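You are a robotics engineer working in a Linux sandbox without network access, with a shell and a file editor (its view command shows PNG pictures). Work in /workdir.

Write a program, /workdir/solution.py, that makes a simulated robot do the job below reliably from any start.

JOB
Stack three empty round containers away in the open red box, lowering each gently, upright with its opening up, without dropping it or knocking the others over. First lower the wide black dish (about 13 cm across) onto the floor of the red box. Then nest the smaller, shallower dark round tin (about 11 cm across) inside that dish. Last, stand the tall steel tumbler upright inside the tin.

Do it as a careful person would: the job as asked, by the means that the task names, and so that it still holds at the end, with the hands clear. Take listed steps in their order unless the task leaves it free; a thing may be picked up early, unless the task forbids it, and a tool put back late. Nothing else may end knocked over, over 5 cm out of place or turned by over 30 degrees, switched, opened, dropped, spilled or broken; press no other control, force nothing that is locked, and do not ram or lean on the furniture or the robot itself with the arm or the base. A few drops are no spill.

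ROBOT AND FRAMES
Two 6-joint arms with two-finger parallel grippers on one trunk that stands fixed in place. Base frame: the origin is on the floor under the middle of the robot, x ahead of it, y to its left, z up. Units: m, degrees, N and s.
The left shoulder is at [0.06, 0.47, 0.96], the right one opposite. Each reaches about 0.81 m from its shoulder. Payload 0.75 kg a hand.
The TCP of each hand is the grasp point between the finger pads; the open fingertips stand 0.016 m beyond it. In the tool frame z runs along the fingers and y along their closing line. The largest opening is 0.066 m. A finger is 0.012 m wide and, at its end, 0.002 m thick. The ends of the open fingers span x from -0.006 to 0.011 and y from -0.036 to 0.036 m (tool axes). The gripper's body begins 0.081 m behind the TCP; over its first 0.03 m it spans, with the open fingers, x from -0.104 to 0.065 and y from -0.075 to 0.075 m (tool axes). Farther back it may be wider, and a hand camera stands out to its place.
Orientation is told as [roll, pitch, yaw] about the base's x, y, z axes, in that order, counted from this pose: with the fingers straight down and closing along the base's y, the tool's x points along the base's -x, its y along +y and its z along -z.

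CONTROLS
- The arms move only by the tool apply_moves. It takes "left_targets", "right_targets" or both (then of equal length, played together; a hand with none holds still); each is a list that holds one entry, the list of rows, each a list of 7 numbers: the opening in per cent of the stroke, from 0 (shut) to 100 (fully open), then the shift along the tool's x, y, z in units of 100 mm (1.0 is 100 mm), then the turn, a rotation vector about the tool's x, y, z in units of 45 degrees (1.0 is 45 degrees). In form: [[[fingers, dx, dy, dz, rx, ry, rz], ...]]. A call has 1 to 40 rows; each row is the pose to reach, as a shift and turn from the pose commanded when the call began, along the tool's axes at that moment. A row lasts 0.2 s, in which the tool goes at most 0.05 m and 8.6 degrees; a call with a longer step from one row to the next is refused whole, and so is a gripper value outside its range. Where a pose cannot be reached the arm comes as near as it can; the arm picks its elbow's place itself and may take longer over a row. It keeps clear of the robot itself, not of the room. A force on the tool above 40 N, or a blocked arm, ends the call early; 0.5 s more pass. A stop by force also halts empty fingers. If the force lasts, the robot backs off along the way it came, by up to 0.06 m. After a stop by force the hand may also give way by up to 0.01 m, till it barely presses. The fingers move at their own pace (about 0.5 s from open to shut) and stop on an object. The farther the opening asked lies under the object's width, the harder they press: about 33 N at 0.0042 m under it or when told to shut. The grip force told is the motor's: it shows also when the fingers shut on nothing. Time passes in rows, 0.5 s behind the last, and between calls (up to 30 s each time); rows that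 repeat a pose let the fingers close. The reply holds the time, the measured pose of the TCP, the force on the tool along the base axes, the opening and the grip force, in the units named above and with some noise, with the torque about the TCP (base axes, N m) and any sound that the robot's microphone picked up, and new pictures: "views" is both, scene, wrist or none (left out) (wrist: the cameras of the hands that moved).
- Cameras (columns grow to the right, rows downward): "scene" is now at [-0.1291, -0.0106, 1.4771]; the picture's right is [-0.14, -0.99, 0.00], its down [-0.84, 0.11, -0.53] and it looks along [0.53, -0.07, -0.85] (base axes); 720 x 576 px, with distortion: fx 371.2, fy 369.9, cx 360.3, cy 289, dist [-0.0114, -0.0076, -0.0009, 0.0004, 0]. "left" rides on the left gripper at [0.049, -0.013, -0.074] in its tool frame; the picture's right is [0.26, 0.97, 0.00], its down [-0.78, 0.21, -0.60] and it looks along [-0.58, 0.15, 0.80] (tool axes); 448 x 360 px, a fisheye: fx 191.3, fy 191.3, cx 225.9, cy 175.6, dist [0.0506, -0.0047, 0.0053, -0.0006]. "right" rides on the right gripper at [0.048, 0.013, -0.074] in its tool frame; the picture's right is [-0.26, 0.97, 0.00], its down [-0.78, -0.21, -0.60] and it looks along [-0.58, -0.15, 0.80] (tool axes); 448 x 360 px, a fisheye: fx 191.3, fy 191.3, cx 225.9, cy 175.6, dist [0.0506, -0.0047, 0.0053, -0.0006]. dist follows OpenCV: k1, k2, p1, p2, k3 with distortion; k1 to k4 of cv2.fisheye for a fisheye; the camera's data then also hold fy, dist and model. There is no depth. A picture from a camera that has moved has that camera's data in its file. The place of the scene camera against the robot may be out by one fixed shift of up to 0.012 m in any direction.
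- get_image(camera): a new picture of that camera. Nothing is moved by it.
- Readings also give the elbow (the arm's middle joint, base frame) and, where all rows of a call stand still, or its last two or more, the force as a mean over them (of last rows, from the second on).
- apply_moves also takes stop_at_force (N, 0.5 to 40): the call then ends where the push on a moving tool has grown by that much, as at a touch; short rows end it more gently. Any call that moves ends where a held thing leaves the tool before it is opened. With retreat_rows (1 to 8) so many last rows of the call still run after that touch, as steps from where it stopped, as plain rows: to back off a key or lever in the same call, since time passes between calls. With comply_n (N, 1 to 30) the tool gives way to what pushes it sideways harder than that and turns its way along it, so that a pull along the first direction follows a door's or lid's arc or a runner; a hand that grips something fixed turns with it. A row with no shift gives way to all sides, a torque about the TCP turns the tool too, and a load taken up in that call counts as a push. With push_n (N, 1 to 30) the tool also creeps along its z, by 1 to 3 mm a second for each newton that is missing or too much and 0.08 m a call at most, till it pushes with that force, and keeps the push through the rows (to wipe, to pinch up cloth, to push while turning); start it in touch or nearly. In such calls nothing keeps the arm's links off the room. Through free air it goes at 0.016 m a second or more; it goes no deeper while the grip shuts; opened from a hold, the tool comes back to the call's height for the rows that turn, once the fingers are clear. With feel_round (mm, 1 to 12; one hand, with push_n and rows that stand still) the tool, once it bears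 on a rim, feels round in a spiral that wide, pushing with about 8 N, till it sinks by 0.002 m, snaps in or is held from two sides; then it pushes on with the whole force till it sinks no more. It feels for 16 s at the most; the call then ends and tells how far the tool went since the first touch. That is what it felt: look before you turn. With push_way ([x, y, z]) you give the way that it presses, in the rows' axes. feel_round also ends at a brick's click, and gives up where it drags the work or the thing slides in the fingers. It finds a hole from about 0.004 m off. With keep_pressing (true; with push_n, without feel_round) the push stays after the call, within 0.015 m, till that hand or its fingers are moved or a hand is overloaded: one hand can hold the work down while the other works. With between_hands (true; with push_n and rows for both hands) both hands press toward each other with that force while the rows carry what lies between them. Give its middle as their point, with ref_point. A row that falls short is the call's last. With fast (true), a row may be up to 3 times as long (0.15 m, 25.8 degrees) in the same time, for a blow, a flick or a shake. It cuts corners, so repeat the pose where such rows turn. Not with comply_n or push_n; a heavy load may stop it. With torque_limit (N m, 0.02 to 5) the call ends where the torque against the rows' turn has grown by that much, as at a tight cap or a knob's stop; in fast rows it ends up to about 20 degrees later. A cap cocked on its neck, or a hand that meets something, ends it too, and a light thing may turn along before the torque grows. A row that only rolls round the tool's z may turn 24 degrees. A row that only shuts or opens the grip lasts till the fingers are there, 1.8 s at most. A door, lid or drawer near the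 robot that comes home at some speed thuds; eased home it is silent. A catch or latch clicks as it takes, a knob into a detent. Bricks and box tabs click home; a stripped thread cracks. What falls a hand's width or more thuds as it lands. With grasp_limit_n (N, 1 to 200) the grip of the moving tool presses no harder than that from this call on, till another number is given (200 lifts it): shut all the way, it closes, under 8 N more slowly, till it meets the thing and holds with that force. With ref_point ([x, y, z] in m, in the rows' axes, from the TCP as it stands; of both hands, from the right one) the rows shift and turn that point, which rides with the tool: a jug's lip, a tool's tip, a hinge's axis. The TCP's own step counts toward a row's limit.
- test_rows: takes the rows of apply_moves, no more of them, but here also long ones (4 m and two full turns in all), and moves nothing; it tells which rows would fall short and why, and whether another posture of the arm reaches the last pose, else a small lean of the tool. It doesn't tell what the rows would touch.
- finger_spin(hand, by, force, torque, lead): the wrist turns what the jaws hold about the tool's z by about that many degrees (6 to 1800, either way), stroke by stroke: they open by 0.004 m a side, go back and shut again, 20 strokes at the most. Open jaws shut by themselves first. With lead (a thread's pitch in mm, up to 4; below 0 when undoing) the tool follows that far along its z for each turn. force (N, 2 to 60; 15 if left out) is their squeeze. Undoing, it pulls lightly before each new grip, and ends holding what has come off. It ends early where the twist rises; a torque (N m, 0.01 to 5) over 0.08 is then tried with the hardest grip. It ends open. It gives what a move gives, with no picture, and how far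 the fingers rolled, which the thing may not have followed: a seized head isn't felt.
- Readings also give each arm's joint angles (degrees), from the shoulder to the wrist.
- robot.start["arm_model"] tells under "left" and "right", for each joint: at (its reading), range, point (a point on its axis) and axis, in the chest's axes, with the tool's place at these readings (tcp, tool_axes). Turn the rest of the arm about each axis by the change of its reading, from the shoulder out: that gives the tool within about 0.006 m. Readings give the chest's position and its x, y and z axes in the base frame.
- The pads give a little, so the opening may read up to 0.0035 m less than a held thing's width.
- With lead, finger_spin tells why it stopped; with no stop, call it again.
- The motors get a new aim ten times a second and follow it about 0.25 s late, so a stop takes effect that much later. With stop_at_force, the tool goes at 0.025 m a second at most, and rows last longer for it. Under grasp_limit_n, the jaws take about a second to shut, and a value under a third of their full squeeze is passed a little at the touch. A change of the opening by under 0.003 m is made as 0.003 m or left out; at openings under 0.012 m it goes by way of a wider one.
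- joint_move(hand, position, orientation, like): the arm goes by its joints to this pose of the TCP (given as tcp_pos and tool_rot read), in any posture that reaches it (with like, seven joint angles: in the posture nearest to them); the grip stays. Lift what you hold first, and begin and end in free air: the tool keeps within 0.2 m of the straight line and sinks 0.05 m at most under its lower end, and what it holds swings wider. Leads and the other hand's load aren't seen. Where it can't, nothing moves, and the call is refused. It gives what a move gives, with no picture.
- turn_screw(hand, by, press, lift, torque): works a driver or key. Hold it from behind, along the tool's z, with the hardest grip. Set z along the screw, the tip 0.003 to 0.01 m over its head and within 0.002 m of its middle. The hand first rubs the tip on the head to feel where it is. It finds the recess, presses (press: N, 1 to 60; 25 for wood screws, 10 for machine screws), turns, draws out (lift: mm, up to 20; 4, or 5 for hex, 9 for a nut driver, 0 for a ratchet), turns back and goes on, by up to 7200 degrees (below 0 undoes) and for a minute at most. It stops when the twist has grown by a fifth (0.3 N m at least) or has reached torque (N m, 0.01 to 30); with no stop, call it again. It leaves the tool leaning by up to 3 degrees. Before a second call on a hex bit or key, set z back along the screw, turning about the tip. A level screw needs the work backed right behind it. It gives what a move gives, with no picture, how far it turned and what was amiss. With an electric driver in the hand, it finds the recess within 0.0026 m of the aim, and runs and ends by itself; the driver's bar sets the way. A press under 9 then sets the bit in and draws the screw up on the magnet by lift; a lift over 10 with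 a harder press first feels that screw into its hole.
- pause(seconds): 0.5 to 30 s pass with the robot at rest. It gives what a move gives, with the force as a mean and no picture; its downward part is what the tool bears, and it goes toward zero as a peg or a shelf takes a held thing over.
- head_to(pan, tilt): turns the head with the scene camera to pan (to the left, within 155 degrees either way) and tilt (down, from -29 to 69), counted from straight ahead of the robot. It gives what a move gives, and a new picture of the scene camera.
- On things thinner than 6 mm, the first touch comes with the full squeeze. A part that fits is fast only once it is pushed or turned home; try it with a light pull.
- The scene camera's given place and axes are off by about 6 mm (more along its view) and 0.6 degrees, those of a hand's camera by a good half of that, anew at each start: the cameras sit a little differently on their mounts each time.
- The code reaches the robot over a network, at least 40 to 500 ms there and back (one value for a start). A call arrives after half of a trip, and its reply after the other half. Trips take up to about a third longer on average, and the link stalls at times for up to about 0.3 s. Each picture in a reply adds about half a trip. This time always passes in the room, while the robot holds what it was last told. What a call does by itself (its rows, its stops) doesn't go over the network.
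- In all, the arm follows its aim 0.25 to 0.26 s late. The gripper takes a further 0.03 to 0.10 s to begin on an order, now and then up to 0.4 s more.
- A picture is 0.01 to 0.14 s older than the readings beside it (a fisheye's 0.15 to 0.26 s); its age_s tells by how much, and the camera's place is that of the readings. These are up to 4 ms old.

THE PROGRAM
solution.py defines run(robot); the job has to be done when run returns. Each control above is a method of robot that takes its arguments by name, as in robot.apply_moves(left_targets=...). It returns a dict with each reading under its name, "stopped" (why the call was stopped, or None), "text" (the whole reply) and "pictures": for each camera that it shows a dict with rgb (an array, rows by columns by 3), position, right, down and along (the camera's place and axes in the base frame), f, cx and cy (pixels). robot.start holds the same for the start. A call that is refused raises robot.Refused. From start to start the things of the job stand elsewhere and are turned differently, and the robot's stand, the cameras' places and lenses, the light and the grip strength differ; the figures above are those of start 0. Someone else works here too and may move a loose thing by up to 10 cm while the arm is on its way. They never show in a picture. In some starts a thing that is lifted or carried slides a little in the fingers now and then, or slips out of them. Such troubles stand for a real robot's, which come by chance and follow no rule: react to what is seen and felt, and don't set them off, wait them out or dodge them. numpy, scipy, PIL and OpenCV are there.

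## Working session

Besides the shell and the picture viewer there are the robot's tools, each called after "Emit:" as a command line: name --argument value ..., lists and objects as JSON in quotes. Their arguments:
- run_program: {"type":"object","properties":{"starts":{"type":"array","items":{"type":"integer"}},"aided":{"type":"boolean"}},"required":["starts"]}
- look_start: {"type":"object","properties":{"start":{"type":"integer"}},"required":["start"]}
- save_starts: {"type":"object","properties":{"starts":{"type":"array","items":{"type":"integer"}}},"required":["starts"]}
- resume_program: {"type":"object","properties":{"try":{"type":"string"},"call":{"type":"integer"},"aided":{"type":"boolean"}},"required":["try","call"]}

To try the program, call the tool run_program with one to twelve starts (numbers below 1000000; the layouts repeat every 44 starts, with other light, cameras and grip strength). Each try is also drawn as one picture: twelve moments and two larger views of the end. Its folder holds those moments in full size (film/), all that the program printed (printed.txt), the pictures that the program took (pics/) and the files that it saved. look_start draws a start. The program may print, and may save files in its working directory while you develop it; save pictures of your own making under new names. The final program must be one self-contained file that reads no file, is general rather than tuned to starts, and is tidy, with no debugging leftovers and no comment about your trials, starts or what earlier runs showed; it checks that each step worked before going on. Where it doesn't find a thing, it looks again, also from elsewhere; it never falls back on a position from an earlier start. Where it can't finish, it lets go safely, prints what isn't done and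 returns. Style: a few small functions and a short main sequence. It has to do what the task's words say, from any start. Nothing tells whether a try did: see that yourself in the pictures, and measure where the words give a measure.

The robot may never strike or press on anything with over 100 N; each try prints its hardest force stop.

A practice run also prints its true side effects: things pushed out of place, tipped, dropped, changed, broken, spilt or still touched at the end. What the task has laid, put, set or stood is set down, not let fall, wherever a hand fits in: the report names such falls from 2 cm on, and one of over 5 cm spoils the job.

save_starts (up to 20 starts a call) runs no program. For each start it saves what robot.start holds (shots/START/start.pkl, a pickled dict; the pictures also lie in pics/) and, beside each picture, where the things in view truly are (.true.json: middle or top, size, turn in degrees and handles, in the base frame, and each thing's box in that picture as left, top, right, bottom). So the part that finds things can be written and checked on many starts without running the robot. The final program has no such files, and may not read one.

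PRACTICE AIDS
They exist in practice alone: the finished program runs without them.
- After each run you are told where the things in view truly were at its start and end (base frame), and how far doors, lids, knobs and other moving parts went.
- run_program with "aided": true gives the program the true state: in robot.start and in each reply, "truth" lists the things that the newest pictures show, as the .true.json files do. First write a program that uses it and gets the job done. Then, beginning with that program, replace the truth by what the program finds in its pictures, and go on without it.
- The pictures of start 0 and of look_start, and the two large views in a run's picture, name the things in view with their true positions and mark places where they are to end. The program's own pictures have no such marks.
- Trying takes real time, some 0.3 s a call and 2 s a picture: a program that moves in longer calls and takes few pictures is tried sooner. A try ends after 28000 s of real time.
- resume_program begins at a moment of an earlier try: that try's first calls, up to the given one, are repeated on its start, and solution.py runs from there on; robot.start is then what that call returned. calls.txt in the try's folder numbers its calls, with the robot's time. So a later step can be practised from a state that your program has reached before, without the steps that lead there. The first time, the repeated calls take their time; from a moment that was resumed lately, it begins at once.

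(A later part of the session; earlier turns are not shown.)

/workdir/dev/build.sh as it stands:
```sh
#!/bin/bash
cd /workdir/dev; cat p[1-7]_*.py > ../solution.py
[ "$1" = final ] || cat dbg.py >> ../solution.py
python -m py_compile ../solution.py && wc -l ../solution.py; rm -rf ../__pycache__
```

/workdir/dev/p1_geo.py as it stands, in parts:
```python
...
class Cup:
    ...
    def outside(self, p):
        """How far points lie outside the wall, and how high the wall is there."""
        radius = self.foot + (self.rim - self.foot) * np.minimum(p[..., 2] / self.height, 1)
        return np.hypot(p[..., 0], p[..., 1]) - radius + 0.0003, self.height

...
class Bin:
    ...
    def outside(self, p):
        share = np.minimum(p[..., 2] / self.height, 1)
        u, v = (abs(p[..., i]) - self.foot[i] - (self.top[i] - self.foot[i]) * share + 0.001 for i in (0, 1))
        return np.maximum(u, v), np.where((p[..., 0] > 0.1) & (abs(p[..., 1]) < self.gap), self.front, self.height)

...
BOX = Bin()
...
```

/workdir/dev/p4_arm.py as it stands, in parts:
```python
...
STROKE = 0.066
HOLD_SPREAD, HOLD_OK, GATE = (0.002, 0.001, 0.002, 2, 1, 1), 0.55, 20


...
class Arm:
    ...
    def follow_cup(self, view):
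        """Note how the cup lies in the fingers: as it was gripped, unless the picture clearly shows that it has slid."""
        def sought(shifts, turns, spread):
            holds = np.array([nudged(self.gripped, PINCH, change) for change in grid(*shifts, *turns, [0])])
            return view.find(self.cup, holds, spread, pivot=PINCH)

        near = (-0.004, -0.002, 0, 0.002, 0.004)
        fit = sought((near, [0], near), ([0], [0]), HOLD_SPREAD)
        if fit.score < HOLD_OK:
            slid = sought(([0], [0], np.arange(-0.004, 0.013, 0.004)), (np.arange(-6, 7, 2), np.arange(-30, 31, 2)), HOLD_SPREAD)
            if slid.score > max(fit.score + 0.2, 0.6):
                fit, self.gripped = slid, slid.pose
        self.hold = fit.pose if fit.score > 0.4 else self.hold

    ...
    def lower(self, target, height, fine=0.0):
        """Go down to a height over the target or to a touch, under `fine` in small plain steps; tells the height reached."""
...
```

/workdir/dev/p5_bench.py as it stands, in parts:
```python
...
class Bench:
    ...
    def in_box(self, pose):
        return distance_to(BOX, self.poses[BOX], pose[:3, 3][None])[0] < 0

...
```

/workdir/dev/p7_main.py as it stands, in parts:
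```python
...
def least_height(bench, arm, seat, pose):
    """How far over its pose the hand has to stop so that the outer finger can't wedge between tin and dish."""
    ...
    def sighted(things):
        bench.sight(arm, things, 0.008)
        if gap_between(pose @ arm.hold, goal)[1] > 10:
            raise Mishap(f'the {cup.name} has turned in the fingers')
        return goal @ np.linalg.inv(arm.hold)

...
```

```bash
cd /workdir/dev; cat p7_main.py dbg.py
```

```text
# ---------------------------------------------------------------- the steps

def hover(bench, arm, thing):
    """Bring an empty hand over a thing, or as near as it comes with ease."""
    way = (bench.poses[thing][:3, 3] - SHOULDERS[arm.side]) * (1, 1, 0)
    place = bench.poses[thing][:3, 3] + 0.21 * UP - way * max(0, 1 - 0.62 / np.linalg.norm(way))
    yaw = np.degrees(np.arctan2(*(bench.poses[thing][1::-1, 0] if thing is BOX else way[1::-1])))
    arm.look()
    arm.go(frame(place, turn('z', yaw % 180 - 90) @ DOWN), tolerance=0.01)
    bench.check_unmoved(arm)


def distance(bench, arm, thing):
    return np.linalg.norm(bench.poses[thing][:3, 3] - SHOULDERS[arm.side])


def take_bearings(bench, arms):
    """Let each hand look at a tall thing near it, the hand that is nearer to the box at the box."""
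    bench.survey()
    nearer, farther = sorted(arms, key=lambda arm: distance(bench, arm, BOX))
    hover(bench, nearer, BOX)
    bench.settle_front(nearer)
    bench.sight(nearer, [BOX], 0.032)
    nearer.park()
    mark = min({BOX, TUMBLER} & set(bench.poses), key=lambda thing: distance(bench, farther, thing))
    hover(bench, farther, mark)
    bench.sight(farther, [mark], 0.032)
    return True


def pick(bench, arm, cup, grip, pose):
    """Pinch the cup's wall and lift it to the height of travel."""
    arm.go(raised(arm.above(pose), 0.02), tolerance=0.008)
    arm.set_grip(PICK)
    bench.check_unmoved(arm)
    bench.sight(arm, [cup], 0.024)
    arm.go(raised(pose, 0.055), tolerance=0.005, pace=0.015)
    bench.sight(arm, [cup], 0.012)
    if arm.lower(pose, 0) > 0.006:
        raise Mishap(f'the fingers met something over the {cup.name}')
    arm.set_grip(SHUT)
    if not 0.0007 < arm.width < 0.012:
        raise Mishap(f'the fingers did not get the wall of the {cup.name}')
    arm.cup, arm.gripped, arm.hold = cup, np.linalg.inv(grip), np.linalg.inv(grip)
    del bench.poses[cup]
    arm.step(raised(arm.pose, 0.025), pace=0.005)
    arm.look()
    arm.rise()
    arm.look()


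def least_height(bench, arm, seat, pose):
    """How far over its pose the hand has to stop so that the outer finger can't wedge between tin and dish."""
    height = -0.015
    if arm.cup is TIN and bench.in_box(seat):
        fingers = mirrored(finger_points(arm.width, count=45))
        points = carry(np.linalg.inv(bench.poses[DISH]) @ pose, fingers)
        height = max(height, (DISH.height - points[DISH.outside(points)[0] > -0.005, 2]).max())
    return height


def set_down(bench, arm, seat, pose):
    """Lower the held cup onto a seat until it is borne, and let go."""
    cup, goal = arm.cup, pose @ arm.hold
    marks = [BOX, *bench.stacked[-1:]] if bench.in_box(seat) else []

    def sighted(things):
        bench.sight(arm, things, 0.008)
        if gap_between(pose @ arm.hold, goal)[1] > 10:
            raise Mishap(f'the {cup.name} has turned in the fingers')
        return goal @ np.linalg.inv(arm.hold)

    arm.go(arm.above(pose), tolerance=0.008)
    bench.check_unmoved(arm)
    for height in (0.115, 0.065):
        if arm.lower(sighted(marks), height) > height + 0.007:
            raise Mishap(f'the {cup.name} met something on the way down')
    target = sighted(marks[1:])
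    height = least_height(bench, arm, seat, target)
    if arm.lower(target, height, fine=max(height, 0) + 0.016) > max(height + 0.007, 0.018):
        raise Mishap(f'the {cup.name} met something over its seat')
    bench.poses[cup] = seat
    bench.set_downs[cup] += 1
    let_go(arm)


def let_go(arm):
    """Open the fingers and rise, at first only a little; a cup that comes along goes back and is twisted free."""
    cup, place, stands = arm.cup, arm.pose, arm.pose @ arm.hold
    arm.cup = None
    arm.set_grip(cup.release)
    for twist in (8, -8, 8):
        arm.go(raised(place, 0.03), tolerance=0.005, pace=0.005)
        poses = raised(stands, np.arange(-0.008, 0.037, 0.002)[:, None])
        fit = arm.look().find(cup, poses, (0.003, 0.003, 0.002, 3, 3, 1))
        if fit.score < 0.6 or top_of(cup, fit.pose)[2] < top_of(cup, arm.pose @ arm.hold)[2] - 0.006:
            break
        arm.lower(place, 0)
        arm.go(nudged(place, place[:3, 3], np.r_[0, 0, 0.004, 0, 0, twist]), tolerance=0.005, pace=0.005)
    arm.rise()
    arm.set_grip(OPEN)


def bring(bench, arms, cup):
    """Move a cup one leg of its way, starting from what is seen; tells whether it is stacked."""
    arm = next((arm for arm in arms if arm.cup), None)
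    bench.survey(held=arm and cup)
    if not arm and (cup not in bench.poses or bench.in_box(bench.poses[cup])):
        looker = min(arms, key=lambda arm: distance(bench, arm, BOX))
        hover(bench, looker, BOX)
        bench.inspect(bench.sight(looker, [BOX], 0.024), cup)
        if cup in bench.stacked:
            return True
        if cup not in bench.poses:
            raise Mishap(f'the {cup.name} is not in sight')
        looker.park()
    if not arm:
        arm, grip, pose = plan_pick(bench, arms, cup)
        pick(bench, arm, cup, grip, pose)
    set_down(bench, arm, *plan_place(bench, arms, arm))
    if bench.in_box(bench.poses[cup]):
        bench.inspect(bench.sight(arm, [BOX], 0.016), cup)
    return cup in bench.stacked


def free_hands(bench, arms):
    """Stand a cup that is still held on a free spot of the table."""
    for arm in arms:
        if arm.cup:
            bench.survey(held=arm.cup)
            set_down(bench, arm, *best_seat(bench, arm, [(spot, 0) for spot in free_spots(bench, arm.cup)])[1:])
            arm.park()
    return True


def persist(step, bench, arms, *cup):
    """Repeat a step until it is done, each time with both hands up and aside; tells whether it worked."""
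    for _ in range(10):
        try:
            for arm in arms:
                arm.clear_away()
            if step(bench, arms, *cup):
                return True
        except (Mishap, bench.robot.Refused) as mishap:
            print(f'Starting afresh: {mishap}.')
    return False


def run(robot):
    bench, arms = Bench(robot), [Arm(robot, side) for side in SHOULDERS]
    if persist(take_bearings, bench, arms):
        for cup in STACK:
            if not persist(bring, bench, arms, cup):
                break
    persist(free_hands, bench, arms)
    missing = [cup.name for cup in STACK if cup not in bench.stacked]
    print('Not stacked: ' + ', '.join(missing) + '.' if missing else 'The dish, the tin and the tumbler are stacked in the box.')


# ======== practice harness
import pickle as _pk, time as _tm, traceback as _tb
_LOG, _S = [], {'truth': {}, 'n': 0, 'lines': []}
_NAMES = {'black parts dish': DISH, 'round tin': TIN, 'steel tumbler': TUMBLER, 'scrap box': BOX}
def _say(*a):
    _S['lines'].append(f"[{_S['n']}] " + ' '.join(np.array2string(x, precision=1, suppress_small=True, floatmode='fixed', max_line_width=200) if isinstance(x, np.ndarray) else f'{x:.2f}' if isinstance(x, float) else str(x) for x in a))
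class _Proxy:
    def __init__(s, r): s._r = r; s.start = r.start; s.Refused = r.Refused; _LOG.append(('start', dict(r.start)))
    def __getattr__(s, name):
        def call(**kw):
            _S['n'] += 1
            rep = getattr(s._r, name)(**kw); d = dict(rep); d.pop('text', None); d['kw'] = kw; d['n'] = _S['n']; _LOG.append((name, d))
            for t in rep.get('truth') or []:
                if t['name'] in _NAMES: _S['truth'][_NAMES[t['name']]] = dict(t, n=_S['n'])
            for k in rep:
                if 'reach' in k: _say('!!', k)
            if rep.get('stopped'): _say('!! stopped', rep['stopped'])
            return rep
        return call
def _wrap(owner, name, after=None, before=None):
    f = owner[name] if isinstance(owner, dict) else getattr(owner, name)
    def g(*a, **k):
        pre = before(*a, **k) if before else None
        out = f(*a, **k)
        if after: after(out, pre, *a, **k)
        return out
    owner.__setitem__(name, g) if isinstance(owner, dict) else setattr(owner, name, g)
def _tilt(p): return float(np.degrees(np.arccos(np.clip(p[2, 2], -1, 1))))
def _rel(arm):
    T, b = _S['truth'], _S.get('bench')
    if arm.cup in T and BOX in T and T[arm.cup]['n'] == _S['n']:
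        est = arm.pose @ arm.hold; c = carry(est, np.array([[0, 0, arm.cup.height / 2]]))[0] - b.poses[BOX][:3, 3]
        true = np.array(T[arm.cup]['centre']) - [*T[BOX]['centre'][:2], TABLE]
        return 'held true-est (box axes)', 1000 * (true - c) @ b.poses[BOX][:3, :3], 'tilt true', T[arm.cup]['tilt'], 'est', _tilt(est), 'w', arm.width * 1000
    return ()
def _find(out, pre, view, shape, *a, **k):
    if isinstance(shape, Fingers) or view.picture['model'] != 'fisheye': return
    _S['fit'] = out
    _LOG.append(('fit', dict(n=_S['n'], name=shape.name, pose=out.pose, score=out.score, found=out.count, cov=out.covariance, eye=view.eye, axes=view.axes, clear=np.packbits(view.clear > .5))))
_wrap(View, 'find', _find)
_wrap(Arm, 'correct', lambda o, pre, arm, thing, exp, fit: _say('  sight', arm.side[0], thing.name, fit.score, fit.count, 'seen', np.r_[1000 * (top_of(thing, fit.pose) - top_of(thing, exp)), rotation_between(exp, fit.pose)], 'err', arm.error * [1e3, 1e3, 1e3, 1, 1, 1], *_rel(arm)))
_wrap(Arm, 'look', lambda o, pre, arm: arm.cup and _say('  hold', _S['fit'].score, 'change', np.r_[1000 * (arm.hold - pre)[:3, 3], rotation_between(pre, arm.hold)], *_rel(arm)), lambda arm: arm.hold)
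_wrap(Arm, 'go', lambda o, pre, arm, t, **k: _say(' go', arm.side[0], 1000 * t[:3, 3], 'calls', _S['n'] - pre, 'off', np.r_[1000 * (arm.read - arm.aim(t))[:3, 3], rotation_between(arm.aim(t), arm.read)], 'lean', float(gap_between(arm.aim(t), arm.corrected(t, -1))[1])), lambda *a, **k: _S['n'])
_wrap(Arm, 'lower', lambda o, pre, arm, t, h, **k: _say(' lower to', h * 1000., 'got', float(o * 1000), 'calls', _S['n'] - pre, 'off', 1000 * (arm.pose - t)[:2, 3], 'w', arm.width * 1000, 'tau', float(arm.torque[1]), *_rel(arm)), lambda *a, **k: _S['n'])
_wrap(Arm, 'step', lambda o, pre, arm, t, *a, **k: _LOG.append(('step', dict(n=_S['n'], side=arm.side, before=pre, aim=arm.aim(t), read=arm.read, torque=arm.torque, idle=IDLE, width=arm.width))), lambda arm, *a, **k: arm.read)
_wrap(Arm, 'set_grip', lambda o, pre, arm, g, *a: _say(' grip', g, 'w', arm.width * 1000, 'moved', 1000 * (arm.read - pre)[:3, 3]), lambda arm, *a: arm.read)
def _sv(o, pre, b, *a, **k):
    _S['bench'] = b
    _say('SURVEY', *[x for t, p in b.poses.items() for x in (t.name, 1000 * p[:2, 3], *(['off', 1000 * (p[:2, 3] - _S['truth'][t]['centre'][:2])] if t in _S['truth'] else []))], 'yaw', float(np.degrees(np.arctan2(*b.poses[BOX][1::-1, 0]))), 'edge', float(b.edge))
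_wrap(Bench, 'survey', _sv)
_wrap(Bench, 'settle_front', lambda o, pre, b, arm: _say('front', float(np.degrees(np.arctan2(*b.poses[BOX][1::-1, 0]))), 'true', (_S['truth'][BOX]['yaw'] + 90) % 360 - 180 if BOX in _S['truth'] else '?'))
def _desc(b, arm, cup, pose):
    P = carry(np.linalg.inv(b.poses[BOX]) @ pose, gripper_points(.013))
    return arm.side, cup.name, 1000 * pose[:3, 3], 'tooltilt', _tilt(-pose), 'stretch', float(1000 * stretch_of(arm.corrected(pose, -1), arm.side)), 'cl', float(1000 * BOX.inside(P).min()), 'q', joints_of(pose[None], arm.side)[0].round()
_wrap(globals(), 'plan_pick', lambda o, pre, b, arms, cup, *a: _say('PICK', *_desc(b, o[0], cup, o[2]), 'cpu', _tm.process_time() - pre), lambda *a: _tm.process_time())
_wrap(globals(), 'plan_place', lambda o, pre, b, arms, arm, *a: _say('PLACE', 'BOX' if b.in_box(o[0]) else 'table', 1000 * (np.linalg.inv(b.poses[BOX]) @ o[0])[:3, 3], *_desc(b, arm, arm.cup, o[1]), 'dip', _tilt(o[1] @ arm.hold)))
def _chk(o, pre, b, view, cup):
    T = _S['truth']; B = np.linalg.inv(b.poses[BOX])
    for f in [f for t, f in _LOG if t == 'fit' and f['n'] == _S['n'] and f['name'] == cup.name]:
        _say('CHECK', cup.name, cup in b.stacked, f['score'], int(f['found']), 'top in box', 1000 * (top_of(cup, B @ f['pose']) - [0, 0, cup.height]), 'tilt', _tilt(f['pose']), *(('true', 1000 * (np.array(T[cup]['centre']) - [*T[BOX]['centre'][:2], TABLE + cup.height / 2]) @ b.poses[BOX][:3, :3], T[cup]['tilt']) if cup in T else ()))
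_wrap(Bench, 'inspect', _chk)
def _lg(o, pre, arm):
    cup, stands, n = pre
    _say('LEFT', cup.name, *[x for t, f in _LOG if t == 'fit' and f['n'] > n for x in (f['score'], float(1000 * (top_of(cup, f['pose']) - top_of(cup, stands))[2]))])
_wrap(globals(), 'let_go', _lg, lambda arm: (arm.cup, arm.pose @ arm.hold, _S['n']))
_print = print
def print(*a):
    _say('PRINT', *a)
    _print(f"[{_S['n']}]", *[str(x)[:110] for x in a])
_run = run
def run(robot):
    try: _run(_Proxy(robot))
    except Exception: _say(_tb.format_exc()); _print(_tb.format_exc()[-600:])
    finally:
        _pk.dump(_LOG, open('log.pkl', 'wb')); open('trace.txt', 'w').write('\n'.join(_S['lines']) + '\n')
```

```bash
cd /workdir/dev; cat t27.py; cat summ.py; cat mock.py | head -80; ls /workdir/runs | tail -20
```

```text
from t_common import *
for depth in (.014,.018,.021):
  TIN.depths=(depth,); G=grips_of(TIN)[0]
  for gi,tl in ((7,0),(10,15),(13,30)):
    row=f'depth {depth} tilt {tl}:'
    for dip in (0,5,8):
        pivot=np.array([TIN.foot,0,0]); pose=frame((0,0,DISH.floor[1]))@frame(pivot-FINGER_ROOM,turn('y',-dip))@frame(-pivot)@G[gi]
        P=carry(pose,mirrored(finger_points(.0025,45)))
        row+=f'  dip {dip} tipz {1000*P[:,2].min():.0f} '+str([int(1000*(DISH.height-P[DISH.outside(P)[0]>th,2]).max()) for th in(-.005,-.002,0,.001)])
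    print(row)
P=carry(frame(pivot-FINGER_ROOM,turn('y',-8))@frame(-pivot),np.array([[TIN.foot,0,0],[-TIN.foot,0,0]])); print(P*1000)
import sys,glob,re,pickle,numpy as np
for d in sorted(sum((glob.glob(f'/workdir/runs/{a}') for a in sys.argv[1:]),[])):
    T=open(d+'/trace.txt').read().split('\n'); out=[]; last=None; pl=''
    for l in T:
        n=l.split(']')[0][1:]
        m=re.search(r'axes\) \[(.*?)\] tilt true (\d+) est ([\d.]+)',l)
        if m: last='(%s t%s/%.0f)'%(','.join('%.0f'%float(x) for x in m[1].split()),m[2],float(m[3]))
        if 'PICK' in l: w=l.split(); out.append(f'\n  [{n}]{w[2][0]}.{w[3]}')
        if 'PLACE' in l: out.append(('B cl%.0f'%float(re.search(r'cl (\S+)',l)[1]) if 'BOX' in l else 'T')+' s%.0f'%float(re.search(r'stretch (\S+)',l)[1]))
        m=re.search(r'lower to (\S+) got (\S+).* w (\S+) tau (\S+)',l)
        if m and float(m[1])<60 and float(m[3])<20: out.append(f'{last} z{float(m[2]):.0f} tau{float(m[4]):.0f}')
        if 'LEFT' in l: out.append('L'+'/'.join(x.rstrip('0') for x in l.split()[3:]))
        if 'CHECK' in l: w=l.split(); out.append(f'C{w[3][0]}{w[4]}')
        if 'PRINT Start' in l or '!!' in l or 'Traceback' in l: out.append(f'<{n}:'+l.split(':',1)[-1][:40]+'>')
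    print(d.split('/')[-1],*out)
    L=pickle.load(open(d+'/log.pkl','rb')); p=None; mv=[]
    for t,r in L:
        for x in r.get('truth') or []:
            if x['name']=='scrap box':
                c=np.r_[1000*np.array(x['centre']),x['yaw'],x['tilt']]
                if p is not None and abs(c-p).max()>2.5: mv.append(f"[{n0}-{r['n']}] {(c-p).round().astype(int).tolist()}")
                p=c; n0=r.get('n',0)
    if mv: print('  BOX MOVED',*mv)
# a crude stand-in for the robot, only to catch coding errors before a real try
from t_common import *
L=load('008_start103'); start=L[0][1]; sv=[r for t,r in L if t=='survey'][0]
class R:
    Refused=Exception
    def __init__(s):
        s.start=start; s.T={h:tool(start,h) for h in SHOULDERS}; s.w={h:.066 for h in SHOULDERS}; s.n=0
    def rep(s):
        d={'stopped':None}
        for h,T in s.T.items(): d.update({h+'_tcp_pos':T[:3,3].tolist(),h+'_tool_rot':Rotation.from_matrix(T[:3,:3]@DOWN).as_euler('xyz',degrees=True).tolist(),h+'_force':[0,0,0],h+'_ft_torque':[0,0,0],h+'_grip_width':s.w[h]})
        return d
    def apply_moves(s,**k):
        (key,(rows,)),=k.items(); h=key[:-8]; rows=np.array(rows); s.n+=1; assert len(rows)<=40
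        P=frame(rows[:,1:4]/10,Rotation.from_rotvec(rows[:,4:]*45,degrees=True).as_matrix())
        for a,b in zip([np.eye(4),*P],P):
            d,t=gap_between(a,b); assert d<.05 and t<8.6,(d,t)
        s.T[h]=s.T[h]@P[-1]; s.w[h]=max(.002,rows[-1,0]*.00066); return s.rep()
    def head_to(s,**k): return {'pictures':sv['pictures']}
    def get_image(s,camera):
        if camera=='scene': return {'pictures':sv['pictures']}
        p=dict(start['pictures'][camera]); C=s.T[camera]@np.linalg.inv(tool(start,camera))@camera_of(p)
        p.update(position=C[:3,3],right=C[:3,0],down=C[:3,1],along=C[:3,2]); return {'pictures':{camera:p}}
FRICTION[:]=0
f0=Bench.fit
def fit(b,v,t,r,**k): f=f0(b,v,t,r,**k); return Fit(b.poses[t],.9,100,np.eye(6)*1e-6)
Bench.fit=fit
r=R(); run(r); print(r.n)
008_start106
008_start107
008_start108
008_start109
008_start110
009_start0
010_start3
011_start3
012_start0
012_start3
013_start0
013_start1
013_start2
013_start5
014_start12
014_start19
014_start2
014_start5
014_start6
014_start9
```

```bash
cd /workdir/dev; ./build.sh; OMP_NUM_THREADS=1 python t27.py; grep -h -A14 "PLACE BOX.*tin" ../runs/014*/trace.txt | cut -c1-230 | head -100
```

```text
1101 ../solution.py
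depth 0.014 tilt 0:  dip 0 tipz 21 [17, 6, 0, -2]  dip 5 tipz 21 [4, -6, -10, -13]  dip 8 tipz 21 [-3, -12, -19, -22]
depth 0.014 tilt 15:  dip 0 tipz 20 [19, 11, 6, 5]  dip 5 tipz 20 [12, 2, -2, -3]  dip 8 tipz 20 [5, -3, -7, -8]
depth 0.014 tilt 30:  dip 0 tipz 20 [20, 14, 11, 10]  dip 5 tipz 20 [16, 9, 6, 5]  dip 8 tipz 20 [12, 6, 3, 2]
depth 0.018 tilt 0:  dip 0 tipz 17 [22, 12, 6, 1]  dip 5 tipz 17 [13, 0, -5, -8]  dip 8 tipz 17 [3, -7, -13, -16]
depth 0.018 tilt 15:  dip 0 tipz 16 [24, 16, 11, 8]  dip 5 tipz 16 [17, 8, 2, 0]  dip 8 tipz 16 [11, 2, -3, -4]
depth 0.018 tilt 30:  dip 0 tipz 17 [25, 19, 15, 14]  dip 5 tipz 16 [20, 14, 10, 9]  dip 8 tipz 16 [17, 10, 7, 5]
depth 0.021 tilt 0:  dip 0 tipz 14 [27, 16, 10, 6]  dip 5 tipz 14 [20, 5, -2, -5]  dip 8 tipz 14 [11, -4, -9, -12]
depth 0.021 tilt 15:  dip 0 tipz 14 [28, 19, 14, 13]  dip 5 tipz 13 [22, 12, 6, 4]  dip 8 tipz 13 [17, 6, 0, -1]
depth 0.021 tilt 30:  dip 0 tipz 14 [28, 21, 18, 16]  dip 5 tipz 14 [24, 16, 13, 11]  dip 8 tipz 14 [20, 14, 10, 9]
[[ 51.    0.    0. ]
 [-54.    0.  -14.8]]
[81] PLACE BOX [37.5 -2.3  7.5] left tin [474.0  74.2 793.3] tooltilt 6.52 stretch 574.56 cl 10.30 q [ -42.0   72.0   31.0   -6.0   81.0 -149.0] dip 5.00
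[83]  go l [474.0  74.2 941.6] calls 2 off [ 0.6 -0.4  2.1  0.0 -0.2  0.2] lean 1.75
[85]   hold 0.82 change [ 0.2  1.3 -1.0 -0.4  0.1 -0.3] held true-est (box axes) [-1.4 -1.4 -0.7] tilt true 6 est 5.03 w 2.60
[85]   sight l red box 0.94 28 seen [2.9 2.1 1.0 0.5 0.6 1.4] err [15.6  5.0 -1.2 -0.4 -0.3 -0.7] held true-est (box axes) [ 0.7 -0.9 -0.0] tilt true 6 est 5.49 w 2.60
[88]  lower to 115.00 got 114.41 calls 3 off [-1.2 -0.5] w 2.60 tau -2.79 held true-est (box axes) [ 0.8 -0.4 -0.2] tilt true 6 est 5.09 w 2.60
[89]   hold 0.85 change [ 0.2  0.2  0.2  0.8 -2.7  0.3] held true-est (box axes) [ 0.9 -0.5  0.4] tilt true 6 est 4.79 w 2.60
[89]   sight l red box 0.85 26 seen [-2.8  0.2 -2.6  0.6  1.0 -0.1] err [16.3  4.3 -0.6 -0.2 -0.4 -0.9] held true-est (box axes) [ 0.8  0.8 -0.4] tilt true 6 est 4.57 w 2.60
[89]   sight l dish 0.98 14 seen [ 3.2  1.3 -3.8 -0.0  0.0 -0.0] err [14.7  2.9 -1.2 -0.0 -0.5 -1.1] held true-est (box axes) [2.9 0.9 0.1] tilt true 6 est 4.42 w 2.60
[92]  lower to 65.00 got 64.80 calls 3 off [ 0.0 -0.6] w 2.60 tau 0.17 held true-est (box axes) [4.0 2.3 0.3] tilt true 8 est 4.90 w 2.60
[93]   hold 0.87 change [ 0.0 -0.1  0.5  0.8  0.5 -0.1] held true-est (box axes) [3.6 1.6 0.9] tilt true 8 est 4.17 w 2.60
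[93]   sight l dish 0.98 19 seen [ 0.9 -0.2 -3.5 -0.1 -0.0 -0.0] err [13.7  2.5 -0.8  0.3 -0.5 -1.1] held true-est (box axes) [4.5 1.3 0.3] tilt true 8 est 3.91 w 2.60
[103]  lower to -13.49 got -2.68 calls 10 off [-1.4 -2.7] w 3.80 tau -7.23 held true-est (box axes) [7.1 2.5 7.5] tilt true 0 est 4.63 w 3.80
[104]  grip 14 w 9.30 moved [-0.3  0.4  0.5]
[106]  go l [474.1  74.0 813.1] calls 2 off [ 0.8  1.9  0.1  0.2  0.1 -0.0] lean 0.00
[109]  lower to 0.00 got -2.80 calls 2 off [-2.5  1.3] w 9.30 tau -3.42
--
[100] PLACE BOX [46.8 -3.4  7.5] left tin [503.4  41.1 792.7] tooltilt 14.85 stretch 572.89 cl 3.90 q [-48.0  71.0  32.0  12.0  66.0  -4.0] dip 11.00
[102]  go l [503.4  41.1 952.5] calls 2 off [-0.8 -0.4 -0.1  0.2  0.4 -0.1] lean 1.75
[104]   hold 0.88 change [-0.5  1.1 -0.9  0.7  2.5 -0.4] held true-est (box axes) [-4.4  1.4 -0.4] tilt true 12 est 10.01 w 3.50
[104]   sight l red box 0.91 47 seen [-2.0  5.3  0.6 -0.5  1.1 -2.8] err [  8.5 -10.8  -1.7  -0.7  -1.3   1.7] held true-est (box axes) [-0.8  2.0  0.4] tilt true 12 est 10.17 w 3.50
[104]   sight l dish 0.85 22 seen [ 1.3 -3.5  4.3 -1.4  0.1  0.0] err [  8.3 -10.6  -1.0  -0.6  -0.7   0.9] held true-est (box axes) [-1.7  1.1 -0.2] tilt true 12 est 10.30 w 3.50
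[107]  lower to 115.00 got 115.32 calls 3 off [0.6 0.0] w 3.50 tau -0.11 held true-est (box axes) [-1.9  1.5 -0.5] tilt true 12 est 10.89 w 3.50
[108]   hold 0.88 change [ 0.2  0.2 -0.3  0.4  0.5 -0.0] held true-est (box axes) [-2.0  1.7 -1.1] tilt true 12 est 10.56 w 3.50
[108]   sight l red box 0.84 44 seen [ 3.3  3.5 -1.1 -0.5  0.6 -1.6] err [  6.9 -11.9  -0.5  -0.4  -0.7   1.7] held true-est (box axes) [-0.3  0.9 -1.4] tilt true 12 est 10.75 w 3.50
[108]   sight l dish 0.85 20 seen [ 0.0 -1.6 -3.0 -2.1 -0.1  0.0] err [  7.0 -11.6  -0.0  -0.3  -0.5   1.4] held true-est (box axes) [-0.8  0.8 -1.7] tilt true 12 est 10.89 w 3.50
[112]  lower to 65.00 got 63.94 calls 4 off [-0.1  0.1] w 3.50 tau -2.19 held true-est (box axes) [-1.9  0.8 -1.2] tilt true 12 est 10.84 w 3.50
[113]   hold 0.88 change [ 0.3 -0.2 -0.4 -0.7 -2.3  0.5] held true-est (box axes) [-1.8 -0.8 -1.4] tilt true 12 est 11.92 w 3.50
[113]   sight l dish 0.65 21 seen [-1.7 -1.2  4.0 -1.4  0.0 -0.0] err [  7.5 -10.9  -0.5  -0.3  -0.5   1.3] held true-est (box axes) [-2.6 -0.5 -1.0] tilt true 12 est 11.87 w 3.50
[124]  lower to -11.76 got 1.50 calls 11 off [1.8 0.4] w 5.20 tau -7.00 held true-est (box axes) [-4.3  1.8  9.5] tilt true 0 est 11.11 w 5.20
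[125]  grip 14 w 10.10 moved [0.0 0.0 0.4]
[127]  go l [504.4  41.0 814.7] calls 2 off [-2.7 -1.8 -1.4 -0.0  0.4 -0.5] lean 0.00
--
[140] PLACE BOX [ 1.8 -4.7  7.5] right tin [429.8 -81.6 793.1] tooltilt 16.91 stretch 498.95 cl 9.71 q [ 42.0  52.0  70.0  17.0  47.0 -32.0] dip 5.00
[141]  go r [429.8 -81.6 941.8] calls 1 off [1.0 0.4 2.7 0.5 0.1 0.0] lean 0.00
[143]   hold 0.87 change [ 0.0  0.8 -0.9 -1.0 -0.8  0.3] held true-est (box axes) [-0.6  1.5  0.4] tilt true 6 est 6.34 w 3.20
[143]   sight r red box 0.98 43 seen [-4.2  0.1  0.8  0.1  0.3 -0.3] err [ 4.7 -1.0  0.7 -0.9 -2.2  0.9] held true-est (box axes) [2.2 0.9 1.0] tilt true 6 est 5.89 w 3.20
[143]   sight r dish 0.93 70 seen [-0.6 -1.0 -0.3  1.3 -2.2 -0.0] err [ 5.3 -1.0  1.0 -0.7 -2.1  1.1] held true-est (box axes) [2.8 1.0 0.8] tilt true 6 est 6.07 w 3.20
[146]  lower to 115.00 got 114.88 calls 3 off [0.3 0.8] w 3.20 tau -2.56 held true-est (box axes) [2.9 1.3 1.2] tilt true 5 est 4.93 w 3.20
[147]   hold 0.87 change [-0.2  0.7 -1.3 -0.9 -1.0  0.3] held true-est (box axes) [ 1.6  0.9 -0.9] tilt true 5 est 5.84 w 3.20
[147]   sight r red box 1.00 54 seen [ 0.3  1.4  0.3 -0.8 -0.0  0.3] err [ 5.1 -1.8  0.9 -0.5 -2.3  0.9] held true-est (box axes) [ 1.3  0.1 -0.7] tilt true 5 est 6.00 w 3.20
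[147]   sight r dish 0.95 61 seen [-0.5 -1.8  3.3  1.9 -2.1  0.0] err [ 5.4 -1.5  0.8 -0.4 -2.3  1.0] held true-est (box axes) [ 1.6  0.5 -0.5] tilt true 5 est 6.12 w 3.20
[151]  lower to 65.00 got 65.12 calls 4 off [-0.4  0.4] w 3.20 tau -2.21 held true-est (box axes) [3.0 0.1 0.1] tilt true 4 est 5.07 w 3.20
[152]   hold 0.80 change [-0.3  0.2 -0.2 -0.0 -0.3 -0.1] held true-est (box axes) [ 1.3  0.1 -0.2] tilt true 4 est 5.07 w 3.20
[152]   sight r dish 0.75 53 seen [ 0.1 -2.4  2.8  2.5 -1.0 -0.0] err [ 5.3  0.2  0.2 -0.6 -2.1  1.1] held true-est (box axes) [1.4 1.7 0.3] tilt true 4 est 5.03 w 3.20
[158]  lower to 17.22 got 17.18 calls 6 off [-0.7 -0.8] w 3.20 tau -2.30 held true-est (box axes) [2.1 2.2 0.1] tilt true 5 est 5.10 w 3.20
[159]  grip 14 w 8.60 moved [-0.4 -0.2 -1.0]
[161]  go r [429.7 -81.2 828.1] calls 2 off [-0.7  0.5  0.1 -0.0  0.2 -0.1] lean 0.00
--
[131] PLACE BOX [ 7.4 -1.6  7.5] right tin [ 479.1 -150.4  791.1] tooltilt 5.23 stretch 515.25 cl 11.67 q [ 39.0  55.0  64.0  -4.0  57.0 136.0] dip 5.00
[133]  go r [ 479.1 -150.4  939.8] calls 2 off [-0.9  0.9 -0.9  0.1 -0.1 -0.1] lean 0.00
[135]   hold 0.88 change [ 0.2  0.4 -1.4  0.3  0.1  0.1] held true-est (box axes) [-0.9 -3.4  1.2] tilt true 6 est 4.72 w 1.90
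[135]   sight r red box 0.94 58 seen [0.2 0.5 0.9 1.2 0.1 1.1] err [ 3.7 -5.5 -4.5 -2.7 -0.0  3.9] held true-est (box axes) [-0.7 -3.1  2.3] tilt true 6 est 4.98 w 1.90
[135]   sight r dish 0.90 42 seen [-1.3  1.5 -3.3 -1.2  1.3  0.0] err [ 3.7 -5.6 -3.9 -3.0 -0.2  4.0] held true-est (box axes) [-0.8 -3.0  1.9] tilt true 6 est 5.31 w 1.90
[138]  lower to 115.00 got 114.80 calls 3 off [-0.1 -0.4] w 1.90 tau -1.77 held true-est (box axes) [ 0.1 -3.0  1.4] tilt true 6 est 5.04 w 1.90
[139]   hold 0.92 change [-0.0  0.3 -0.3 -0.5 -0.4  0.0] held true-est (box axes) [-0.9 -4.1  1.0] tilt true 6 est 5.59 w 1.90
[139]   sight r red box 0.95 43 seen [ 1.6 -0.0  0.2 -0.1  0.4 -0.3] err [ 3.1 -5.4 -4.0 -3.0 -0.2  4.1] held true-est (box axes) [-0.3 -4.2  1.2] tilt true 6 est 5.67 w 1.90
[139]   sight r dish 0.86 41 seen [-1.5  2.1  4.5 -1.0  0.9 -0.0] err [ 3.6 -5.4 -4.2 -3.2 -0.1  4.1] held true-est (box axes) [-0.8 -4.0  1.5] tilt true 6 est 5.75 w 1.90
[143]  lower to 65.00 got 63.03 calls 4 off [ 0.1 -1.5] w 1.90 tau -1.83 held true-est (box axes) [-0.1 -4.0  2.4] tilt true 5 est 5.26 w 1.90
[144]   hold 0.90 change [ 0.1  0.1  0.0 -0.1  0.2  0.0] held true-est (box axes) [-1.0 -4.1  1.6] tilt true 5 est 5.39 w 1.90
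[144]   sight r dish 0.68 44 seen [15.6 -5.8 -3.5 -0.0  1.3 -0.0] err [-7.5 -3.7 -1.7 -3.9 -1.5  3.9] held true-est (box axes) [ 9.6 -5.7  0.3] tilt true 5 est 6.94 w 1.90
[152]  lower to 3.71 got 5.23 calls 8 off [-1.3  0.2] w 1.90 tau -4.27 held true-est (box axes) [10.5 -3.7  1.4] tilt true 2 est 4.41 w 1.90
[153]  grip 14 w 9.60 moved [ 0.4 -0.7 -1.7]
[154]  go r [ 477.5 -150.4  816.2] calls 1 off [ 1.5 -0.9  1.6 -0.0 -0.3  0.1] lean 0.00
--
[87] PLACE BOX [-30.6   0.9   7.5] right tin [490.3 -75.2 793.1] tooltilt 17.02 stretch 550.45 cl 7.62 q [  37.0   66.0   44.0   18.0   65.0 -103.0] dip 5.00
[89]  go r [490.3 -75.2 941.8] calls 2 off [ 0.4 -1.2  1.4  0.1 -0.2  0.1] lean 0.00
[91]   hold 0.88 change [ 0.1 -0.6 -1.5  1.5  0.7  0.2] held true-est (box axes) [ 3.5 -6.1 -1.2] tilt true 9 est 6.59 w 3.10
[91]   sight r red box 0.98 35 seen [-5.3  4.0 -0.5  0.6  1.4  0.7] err [ 8.0  4.1 -1.2 -0.3 -0.5  1.7] held true-est (box axes) [-0.7 -3.4 -0.9] tilt true 9 est 7.47 w 3.10
[91]   sight r dish 0.95 37 seen [-0.5  0.7 -3.3 -0.3  1.9  0.0] err [ 8.1  4.2 -1.2 -0.4 -0.6  1.9] held true-est (box axes) [-1.0 -3.3 -0.9] tilt true 9 est 7.61 w 3.10
[97]  lower to 115.00 got 109.94 calls 6 off [-0.3 -0.3] w 3.10 tau -1.45 held true-est (box axes) [-2.6 -3.9 -0.8] tilt true 7 est 4.94 w 3.10
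[98]   hold 0.94 change [-0.0  0.2 -0.0  0.1 -1.2 -0.2] held true-est (box axes) [-1.2 -3.1 -0.9] tilt true 7 est 5.17 w 3.10
[98]   sight r red box 0.99 36 seen [-3.5 -0.7  1.3  0.8  0.5 -0.6] err [ 8.9  3.6 -1.9 -0.5 -1.0  2.1] held true-est (box axes) [-2.3 -2.6  0.1] tilt true 7 est 5.52 w 3.10
[98]   sight r dish 0.91 32 seen [ 2.2 -0.2 -2.3 -0.1  1.8  0.0] err [ 7.2  3.2 -1.6 -0.6 -1.3  1.7] held true-est (box axes) [-0.6 -2.3  0.1] tilt true 7 est 5.83 w 3.10
[102]  lower to 65.00 got 61.37 calls 4 off [-1.2 -1.5] w 3.10 tau -2.03 held true-est (box axes) [-1.6 -2.3  0.1] tilt true 5 est 4.16 w 3.10
[103]   hold 0.94 change [ 0.0  0.1  0.1 -0.3  0.1  0.1] held true-est (box axes) [-0.3 -1.9 -0.1] tilt true 5 est 3.85 w 3.10
[103]   sight r dish 0.79 34 seen [ 0.9 -1.4  2.5  0.2  0.9 -0.0] err [ 6.4  4.1 -2.3 -0.8 -1.5  1.5] held true-est (box axes) [ 0.7 -2.8  0.7] tilt true 5 est 4.00 w 3.10
[110]  lower to 11.24 got 11.09 calls 7 off [-2.5  0.4] w 3.10 tau -2.01 held true-est (box axes) [-0.1 -3.4  0.6] tilt true 5 est 4.45 w 3.10
[111]  grip 14 w 8.60 moved [-0.2  0.6 -1.0]
[112]  go r [487.6 -73.4 823.8] calls 1 off [ 0.9  0.5 -0.4  0.0  0.0 -0.1] lean 0.00
--
[81] PLACE BOX [1.3 0.1 7.5] right tin [ 477.4 -143.2  789.9] tooltilt 25.98 stretch 458.67 cl 3.44 q [ 41.0  47.0  85.0 -16.0  24.0  13.0] dip 8.00
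[83]  go r [ 477.4 -143.2  944.2] calls 2 off [ 0.5 -0.6  2.0  0.6 -0.2  0.2] lean 0.00
[85]   hold 0.85 change [ 0.2 -0.5 -0.7  1.1  0.0 -0.4] held true-est (box axes) [4.1 7.2 0.2] tilt true 8 est 9.00 w 2.80
[85]   sight r red box 0.91 23 seen [-8.0  6.8  0.1 -0.2 -0.0 -0.1] err [-2.7 -5.4  5.9  0.2 -2.7 -3.1] held true-est (box axes) [ 1.8  2.5 -2.1] tilt true 8 est 9.87 w 2.80
[85]   sight r dish 0.92 17 seen [ 0.9  0.6 -3.6  0.8  0.2  0.0] err [-2.8 -5.4  6.1  0.0 -2.7 -3.1] held true-est (box axes) [ 1.7  2.6 -2.2] tilt true 8 est 10.00 w 2.80
[89]  lower to 115.00 got 113.83 calls 4 off [ 0.0 -0.6] w 2.80 tau -2.10 held true-est (box axes) [ 2.3  2.4 -2.7] tilt true 7 est 8.13 w 2.80
[90]   hold 0.86 change [-0.0 -0.4 -1.3  0.7 -0.3  0.4] held true-est (box axes) [ 1.8  2.9 -4.1] tilt true 7 est 8.58 w 2.80
[90]   sight r red box 0.99 42 seen [-0.2 -1.7  0.2  0.6  0.0  0.9] err [-2.4 -5.2  5.8 -0.1 -2.6 -3.5] held true-est (box axes) [ 2.3  2.4 -3.6] tilt true 7 est 8.66 w 2.80
[90]   sight r dish 0.64 22 seen [ 4.5  2.8 -3.8  0.7  0.2  0.0] err [-1.9 -6.5  5.3  0.2 -2.5 -3.2] held true-est (box axes) [ 1.0  1.8 -3.4] tilt true 7 est 8.42 w 2.80
[94]  lower to 65.00 got 63.23 calls 4 off [-1.2 -1.1] w 2.80 tau -2.01 held true-est (box axes) [ 1.1  1.3 -3.4] tilt true 6 est 7.72 w 2.80
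[95]   hold 0.93 change [ 0.1  0.2  0.4 -0.7  0.1  0.2] held true-est (box axes) [ 1.5  1.6 -3.0] tilt true 6 est 7.00 w 2.80
[95]   sight r dish 0.72 23 seen [-1.6  1.7  4.9  0.9 -0.1  0.0] err [-1.6 -8.1  4.4  0.3 -2.5 -2.9] held true-est (box axes) [-0.1  1.0 -2.2] tilt true 6 est 6.86 w 2.80
[101]  lower to 13.08 got 22.37 calls 6 off [1.9 2.4] w 2.80 tau -5.89 held true-est (box axes) [-0.0 -1.2 -1.0] tilt true 7 est 8.45 w 2.80
[101] PRINT Starting afresh: the tin met something over its seat.
[103]  go r [ 480.5 -139.8  942.7] calls 2 off [ 0.1 -0.2  2.0  0.1  0.3  0.4] lean 0.00
--
[105] PLACE BOX [1.3 0.1 7.5] right tin [ 469.8 -150.9  788.0] tooltilt 24.95 stretch 454.36 cl 4.41 q [ 42.0  46.0  86.0 -23.0  26.0  36.0] dip 5.00
[106]  go r [ 469.8 -150.9  936.7] calls 1 off [-0.7 -0.8 -1.7 -0.3  0.4 -0.1] lean 0.00
[108]   hold 0.86 change [ 0.0  0.1  1.0 -0.1  0.1  0.2] held true-est (box axes) [-1.0 -0.7 -1.6] tilt true 4 est 4.93 w 2.80
[108]   sight r red box 0.99 31 seen [ 4.6 -6.8 -5.1  0.1  0.2  0.2] err [-2.3 -5.6  5.5  0.7 -2.9 -3.0] held true-est (box axes) [ 1.5  0.6 -3.1] tilt true 4 est 4.45 w 2.80
```

```bash
cd /workdir/dev; python - <<'E'
import re
s=open('p7_main.py').read()
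s=s.replace("DISH.outside(points)[0] > -0.005, 2]","DISH.outside(points)[0] > -0.002, 2]")
s=s.replace("""    marks = [BOX, *bench.stacked[-1:]] if bench.in_box(seat) else []
""","""    marks = [BOX] if bench.in_box(seat) else []
""")
s=s.replace("""    target = sighted(marks[1:])
    height = least_height(bench, arm, seat, target)
    if arm.lower(target, height, fine=max(height, 0) + 0.016) > max(height + 0.007, 0.018):
        raise""","""    target = sighted([])
    height = least_height(bench, arm, seat, target)
    arm.lower(target, height, fine=max(height, 0) + 0.016)
    if (arm.pose @ arm.hold - seat)[2, 3] > 0.016:
        raise""")
open('p7_main.py','w').write(s)
s=open('p4_arm.py').read()
s=s.replace("""HOLD_SPREAD, HOLD_OK, GATE = (0.002, 0.001, 0.002, 2, 1, 1), 0.55, 20
""","""HOLD_SPREAD = (0.002, 0.001, 0.002, 2, 1, 1)  # how a cup may lie off its grip (m, degrees)
GATE = 20  # squared deviations beyond which a sighting past a held cup is taken as wrong
""").replace("fit.score < HOLD_OK","fit.score < 0.55")
open('p4_arm.py','w').write(s)
E
./build.sh; OMP_NUM_THREADS=1 timeout 500 python mock.py 2>&1 | tail -5
```

```text
1103 ../solution.py
Not stacked: dish, tin, tumbler.
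350
```

Emit:
run_program --starts '[22,23,35,10,21,28]' --aided true

```text
start 22: the program ran to its end; ended at 506 s after 231 calls; force stops 2, the hardest at 40 N; side effects: none; picture: runs/015_start22/film.png
truly, at the start (base frame, m): black parts dish middle [0.484, -0.372, 0.773], turned 171.0 degrees; scrap box middle [0.501, -0.046, 0.812], turned 90.0 degrees; round tin middle [0.41, 0.235, 0.766], turned 73.0 degrees; steel tumbler middle [0.495, 0.381, 0.807], turned 6.0 degrees
truly, at the end (base frame, m): black parts dish middle [0.524, -0.039, 0.777], turned -54.0 degrees; scrap box middle [0.502, -0.041, 0.813], turned 91.0 degrees; round tin middle [0.525, -0.04, 0.774], turned 30.0 degrees; steel tumbler middle [0.524, -0.048, 0.819], turned 9.0 degrees
truly, parts that move: cooler motor shaft turns from 0 (shut) to 360 (open) degrees: -0 at the start, -0 to -0 on the way, -0 at the end; tester dial turns from 0 (shut) to 110 (open) degrees: 0 at the start, 0 to 0 on the way, 0 at the end
[24] Starting afresh: the right hand does not see the dish.
[53] Starting afresh: the right arm was stopped: stopped in row 4 (right hand): the force on the tool passed its li
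[63] Starting afresh: the right arm was stopped: stopped in row 4 (right hand): the force on the tool passed its li
[231] The dish, the tin and the tumbler are stacked in the box.

start 23: the program ran to its end; ended at 311 s after 157 calls; force stops 0; side effects: none; picture: runs/015_start23/film.png
truly, at the start (base frame, m): black parts dish middle [0.399, -0.214, 0.773], turned 48.0 degrees; scrap box middle [0.421, 0.056, 0.812], turned 119.0 degrees; round tin middle [0.372, 0.27, 0.766], turned -91.0 degrees; steel tumbler middle [0.488, 0.254, 0.807], turned -179.0 degrees
truly, at the end (base frame, m): black parts dish middle [0.431, 0.059, 0.777], turned 18.0 degrees; scrap box middle [0.421, 0.056, 0.813], turned 118.0 degrees; round tin middle [0.43, 0.058, 0.774], turned 107.0 degrees; steel tumbler middle [0.426, 0.052, 0.819], turned -118.0 degrees
truly, parts that move: cooler motor shaft turns from 0 (shut) to 360 (open) degrees: -0 at the start, -0 to -0 on the way, -0 at the end; tester dial turns from 0 (shut) to 110 (open) degrees: 0 at the start, 0 to 0 on the way, 0 at the end
[157] The dish, the tin and the tumbler are stacked in the box.

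start 35: the program ran to its end; ended at 279 s after 154 calls; force stops 1, the hardest at 40 N; side effects: none; picture: runs/015_start35/film.png
truly, at the start (base frame, m): black parts dish middle [0.373, -0.206, 0.773], turned 27.0 degrees; scrap box middle [0.411, 0.117, 0.812], turned -79.0 degrees; round tin middle [0.39, 0.283, 0.766], turned 90.0 degrees; steel tumbler middle [0.407, 0.411, 0.807], turned -131.0 degrees
truly, at the end (base frame, m): black parts dish middle [0.411, 0.121, 0.777], turned 144.0 degrees; scrap box middle [0.411, 0.118, 0.813], turned -79.0 degrees; round tin middle [0.413, 0.121, 0.774], turned 86.0 degrees; steel tumbler middle [0.409, 0.122, 0.819], turned 115.0 degrees
truly, parts that move: cooler motor shaft turns from 0 (shut) to 360 (open) degrees: -0 at the start, -0 to -0 on the way, -0 at the end; tester dial turns from 0 (shut) to 110 (open) degrees: 0 at the start, 0 to 0 on the way, 0 at the end
[63] Starting afresh: the right arm was stopped: stopped in row 3 (right hand): the force on the tool passed its li
[154] The dish, the tin and the tumbler are stacked in the box.

start 10: the program ran to its end; ended at 315 s after 157 calls; force stops 0; side effects: none; picture: runs/015_start10/film.png
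truly, at the start (base frame, m): black parts dish middle [0.472, -0.302, 0.773], turned 41.0 degrees; scrap box middle [0.43, -0.087, 0.812], turned 90.0 degrees; round tin middle [0.399, 0.063, 0.766], turned 87.0 degrees; steel tumbler middle [0.483, 0.259, 0.807], turned 54.0 degrees
truly, at the end (base frame, m): black parts dish middle [0.402, -0.093, 0.777], turned 167.0 degrees; scrap box middle [0.429, -0.091, 0.813], turned 91.0 degrees; round tin middle [0.402, -0.095, 0.774], turned -93.0 degrees; steel tumbler middle [0.41, -0.098, 0.819], turned 71.0 degrees
truly, parts that move: cooler motor shaft turns from 0 (shut) to 360 (open) degrees: -0 at the start, -0 to -0 on the way, -0 at the end; tester dial turns from 0 (shut) to 110 (open) degrees: 0 at the start, 0 to 0 on the way, 0 at the end
[157] The dish, the tin and the tumbler are stacked in the box.

start 21: the program ran to its end; ended at 153 s after 120 calls; force stops 0; side effects: none; picture: runs/015_start21/film.png
truly, at the start (base frame, m): black parts dish middle [0.439, -0.401, 0.773], turned -144.0 degrees; scrap box middle [0.531, -0.211, 0.812], turned 91.0 degrees; round tin middle [0.398, 0.019, 0.766], turned -88.0 degrees; steel tumbler middle [0.593, 0.084, 0.807], turned 92.0 degrees
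truly, at the end (base frame, m): black parts dish middle [0.439, -0.401, 0.773], turned -144.0 degrees; scrap box middle [0.531, -0.211, 0.812], turned 91.0 degrees; round tin middle [0.398, 0.019, 0.766], turned -88.0 degrees; steel tumbler middle [0.593, 0.084, 0.807], turned 92.0 degrees
[6] Starting afresh: the left arm stays 0.423 m short.
[12] Starting afresh: the left arm stays 0.398 m short.
[18] Starting afresh: the left arm stays 0.379 m short.
[24] Starting afresh: the left arm stays 0.368 m short.
[30] Starting afresh: the left arm stays 0.389 m short.
[36] Starting afresh: the left arm stays 0.412 m short.
[42] Starting afresh: the left arm stays 0.423 m short.
[48] Starting afresh: the left arm stays 0.417 m short.
[54] Starting afresh: the left arm stays 0.409 m short.
[60] Starting afresh: the left arm stays 0.401 m short.
[66] Starting afresh: the left arm stays 0.357 m short.
[72] Starting afresh: the left arm stays 0.329 m short.
[78] Starting afresh: the left arm stays 0.307 m short.
[84] Starting afresh: the left arm stays 0.301 m short.
[90] Starting afresh: the left arm stays 0.294 m short.
[96] Starting afresh: the left arm stays 0.285 m short.
[102] Starting afresh: the left arm stays 0.273 m short.
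[108] Starting afresh: the left arm stays 0.262 m short.
[114] Starting afresh: the left arm stays 0.257 m short.
[120] Starting afresh: the left arm stays 0.249 m short.
[120] Not stacked: dish, tin, tumbler.

start 28: the program ran to its end; ended at 334 s after 152 calls; force stops 0; side effects: none; picture: runs/015_start28/film.png
truly, at the start (base frame, m): black parts dish middle [0.439, -0.286, 0.773], turned 135.0 degrees; scrap box middle [0.425, 0.004, 0.812], turned 48.0 degrees; round tin middle [0.508, 0.233, 0.766], turned 90.0 degrees; steel tumbler middle [0.373, 0.4, 0.807], turned 57.0 degrees
truly, at the end (base frame, m): black parts dish middle [0.428, 0.001, 0.777], turned -85.0 degrees; scrap box middle [0.424, 0.003, 0.813], turned 47.0 degrees; round tin middle [0.429, 0.0, 0.774], turned 123.0 degrees; steel tumbler middle [0.43, -0.005, 0.819], turned 66.0 degrees
truly, parts that move: cooler motor shaft turns from 0 (shut) to 360 (open) degrees: -0 at the start, -0 to -0 on the way, -0 at the end; tester dial turns from 0 (shut) to 110 (open) degrees: 0 at the start, 0 to 0 on the way, 0 at the end
[152] The dish, the tin and the tumbler are stacked in the box.
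```

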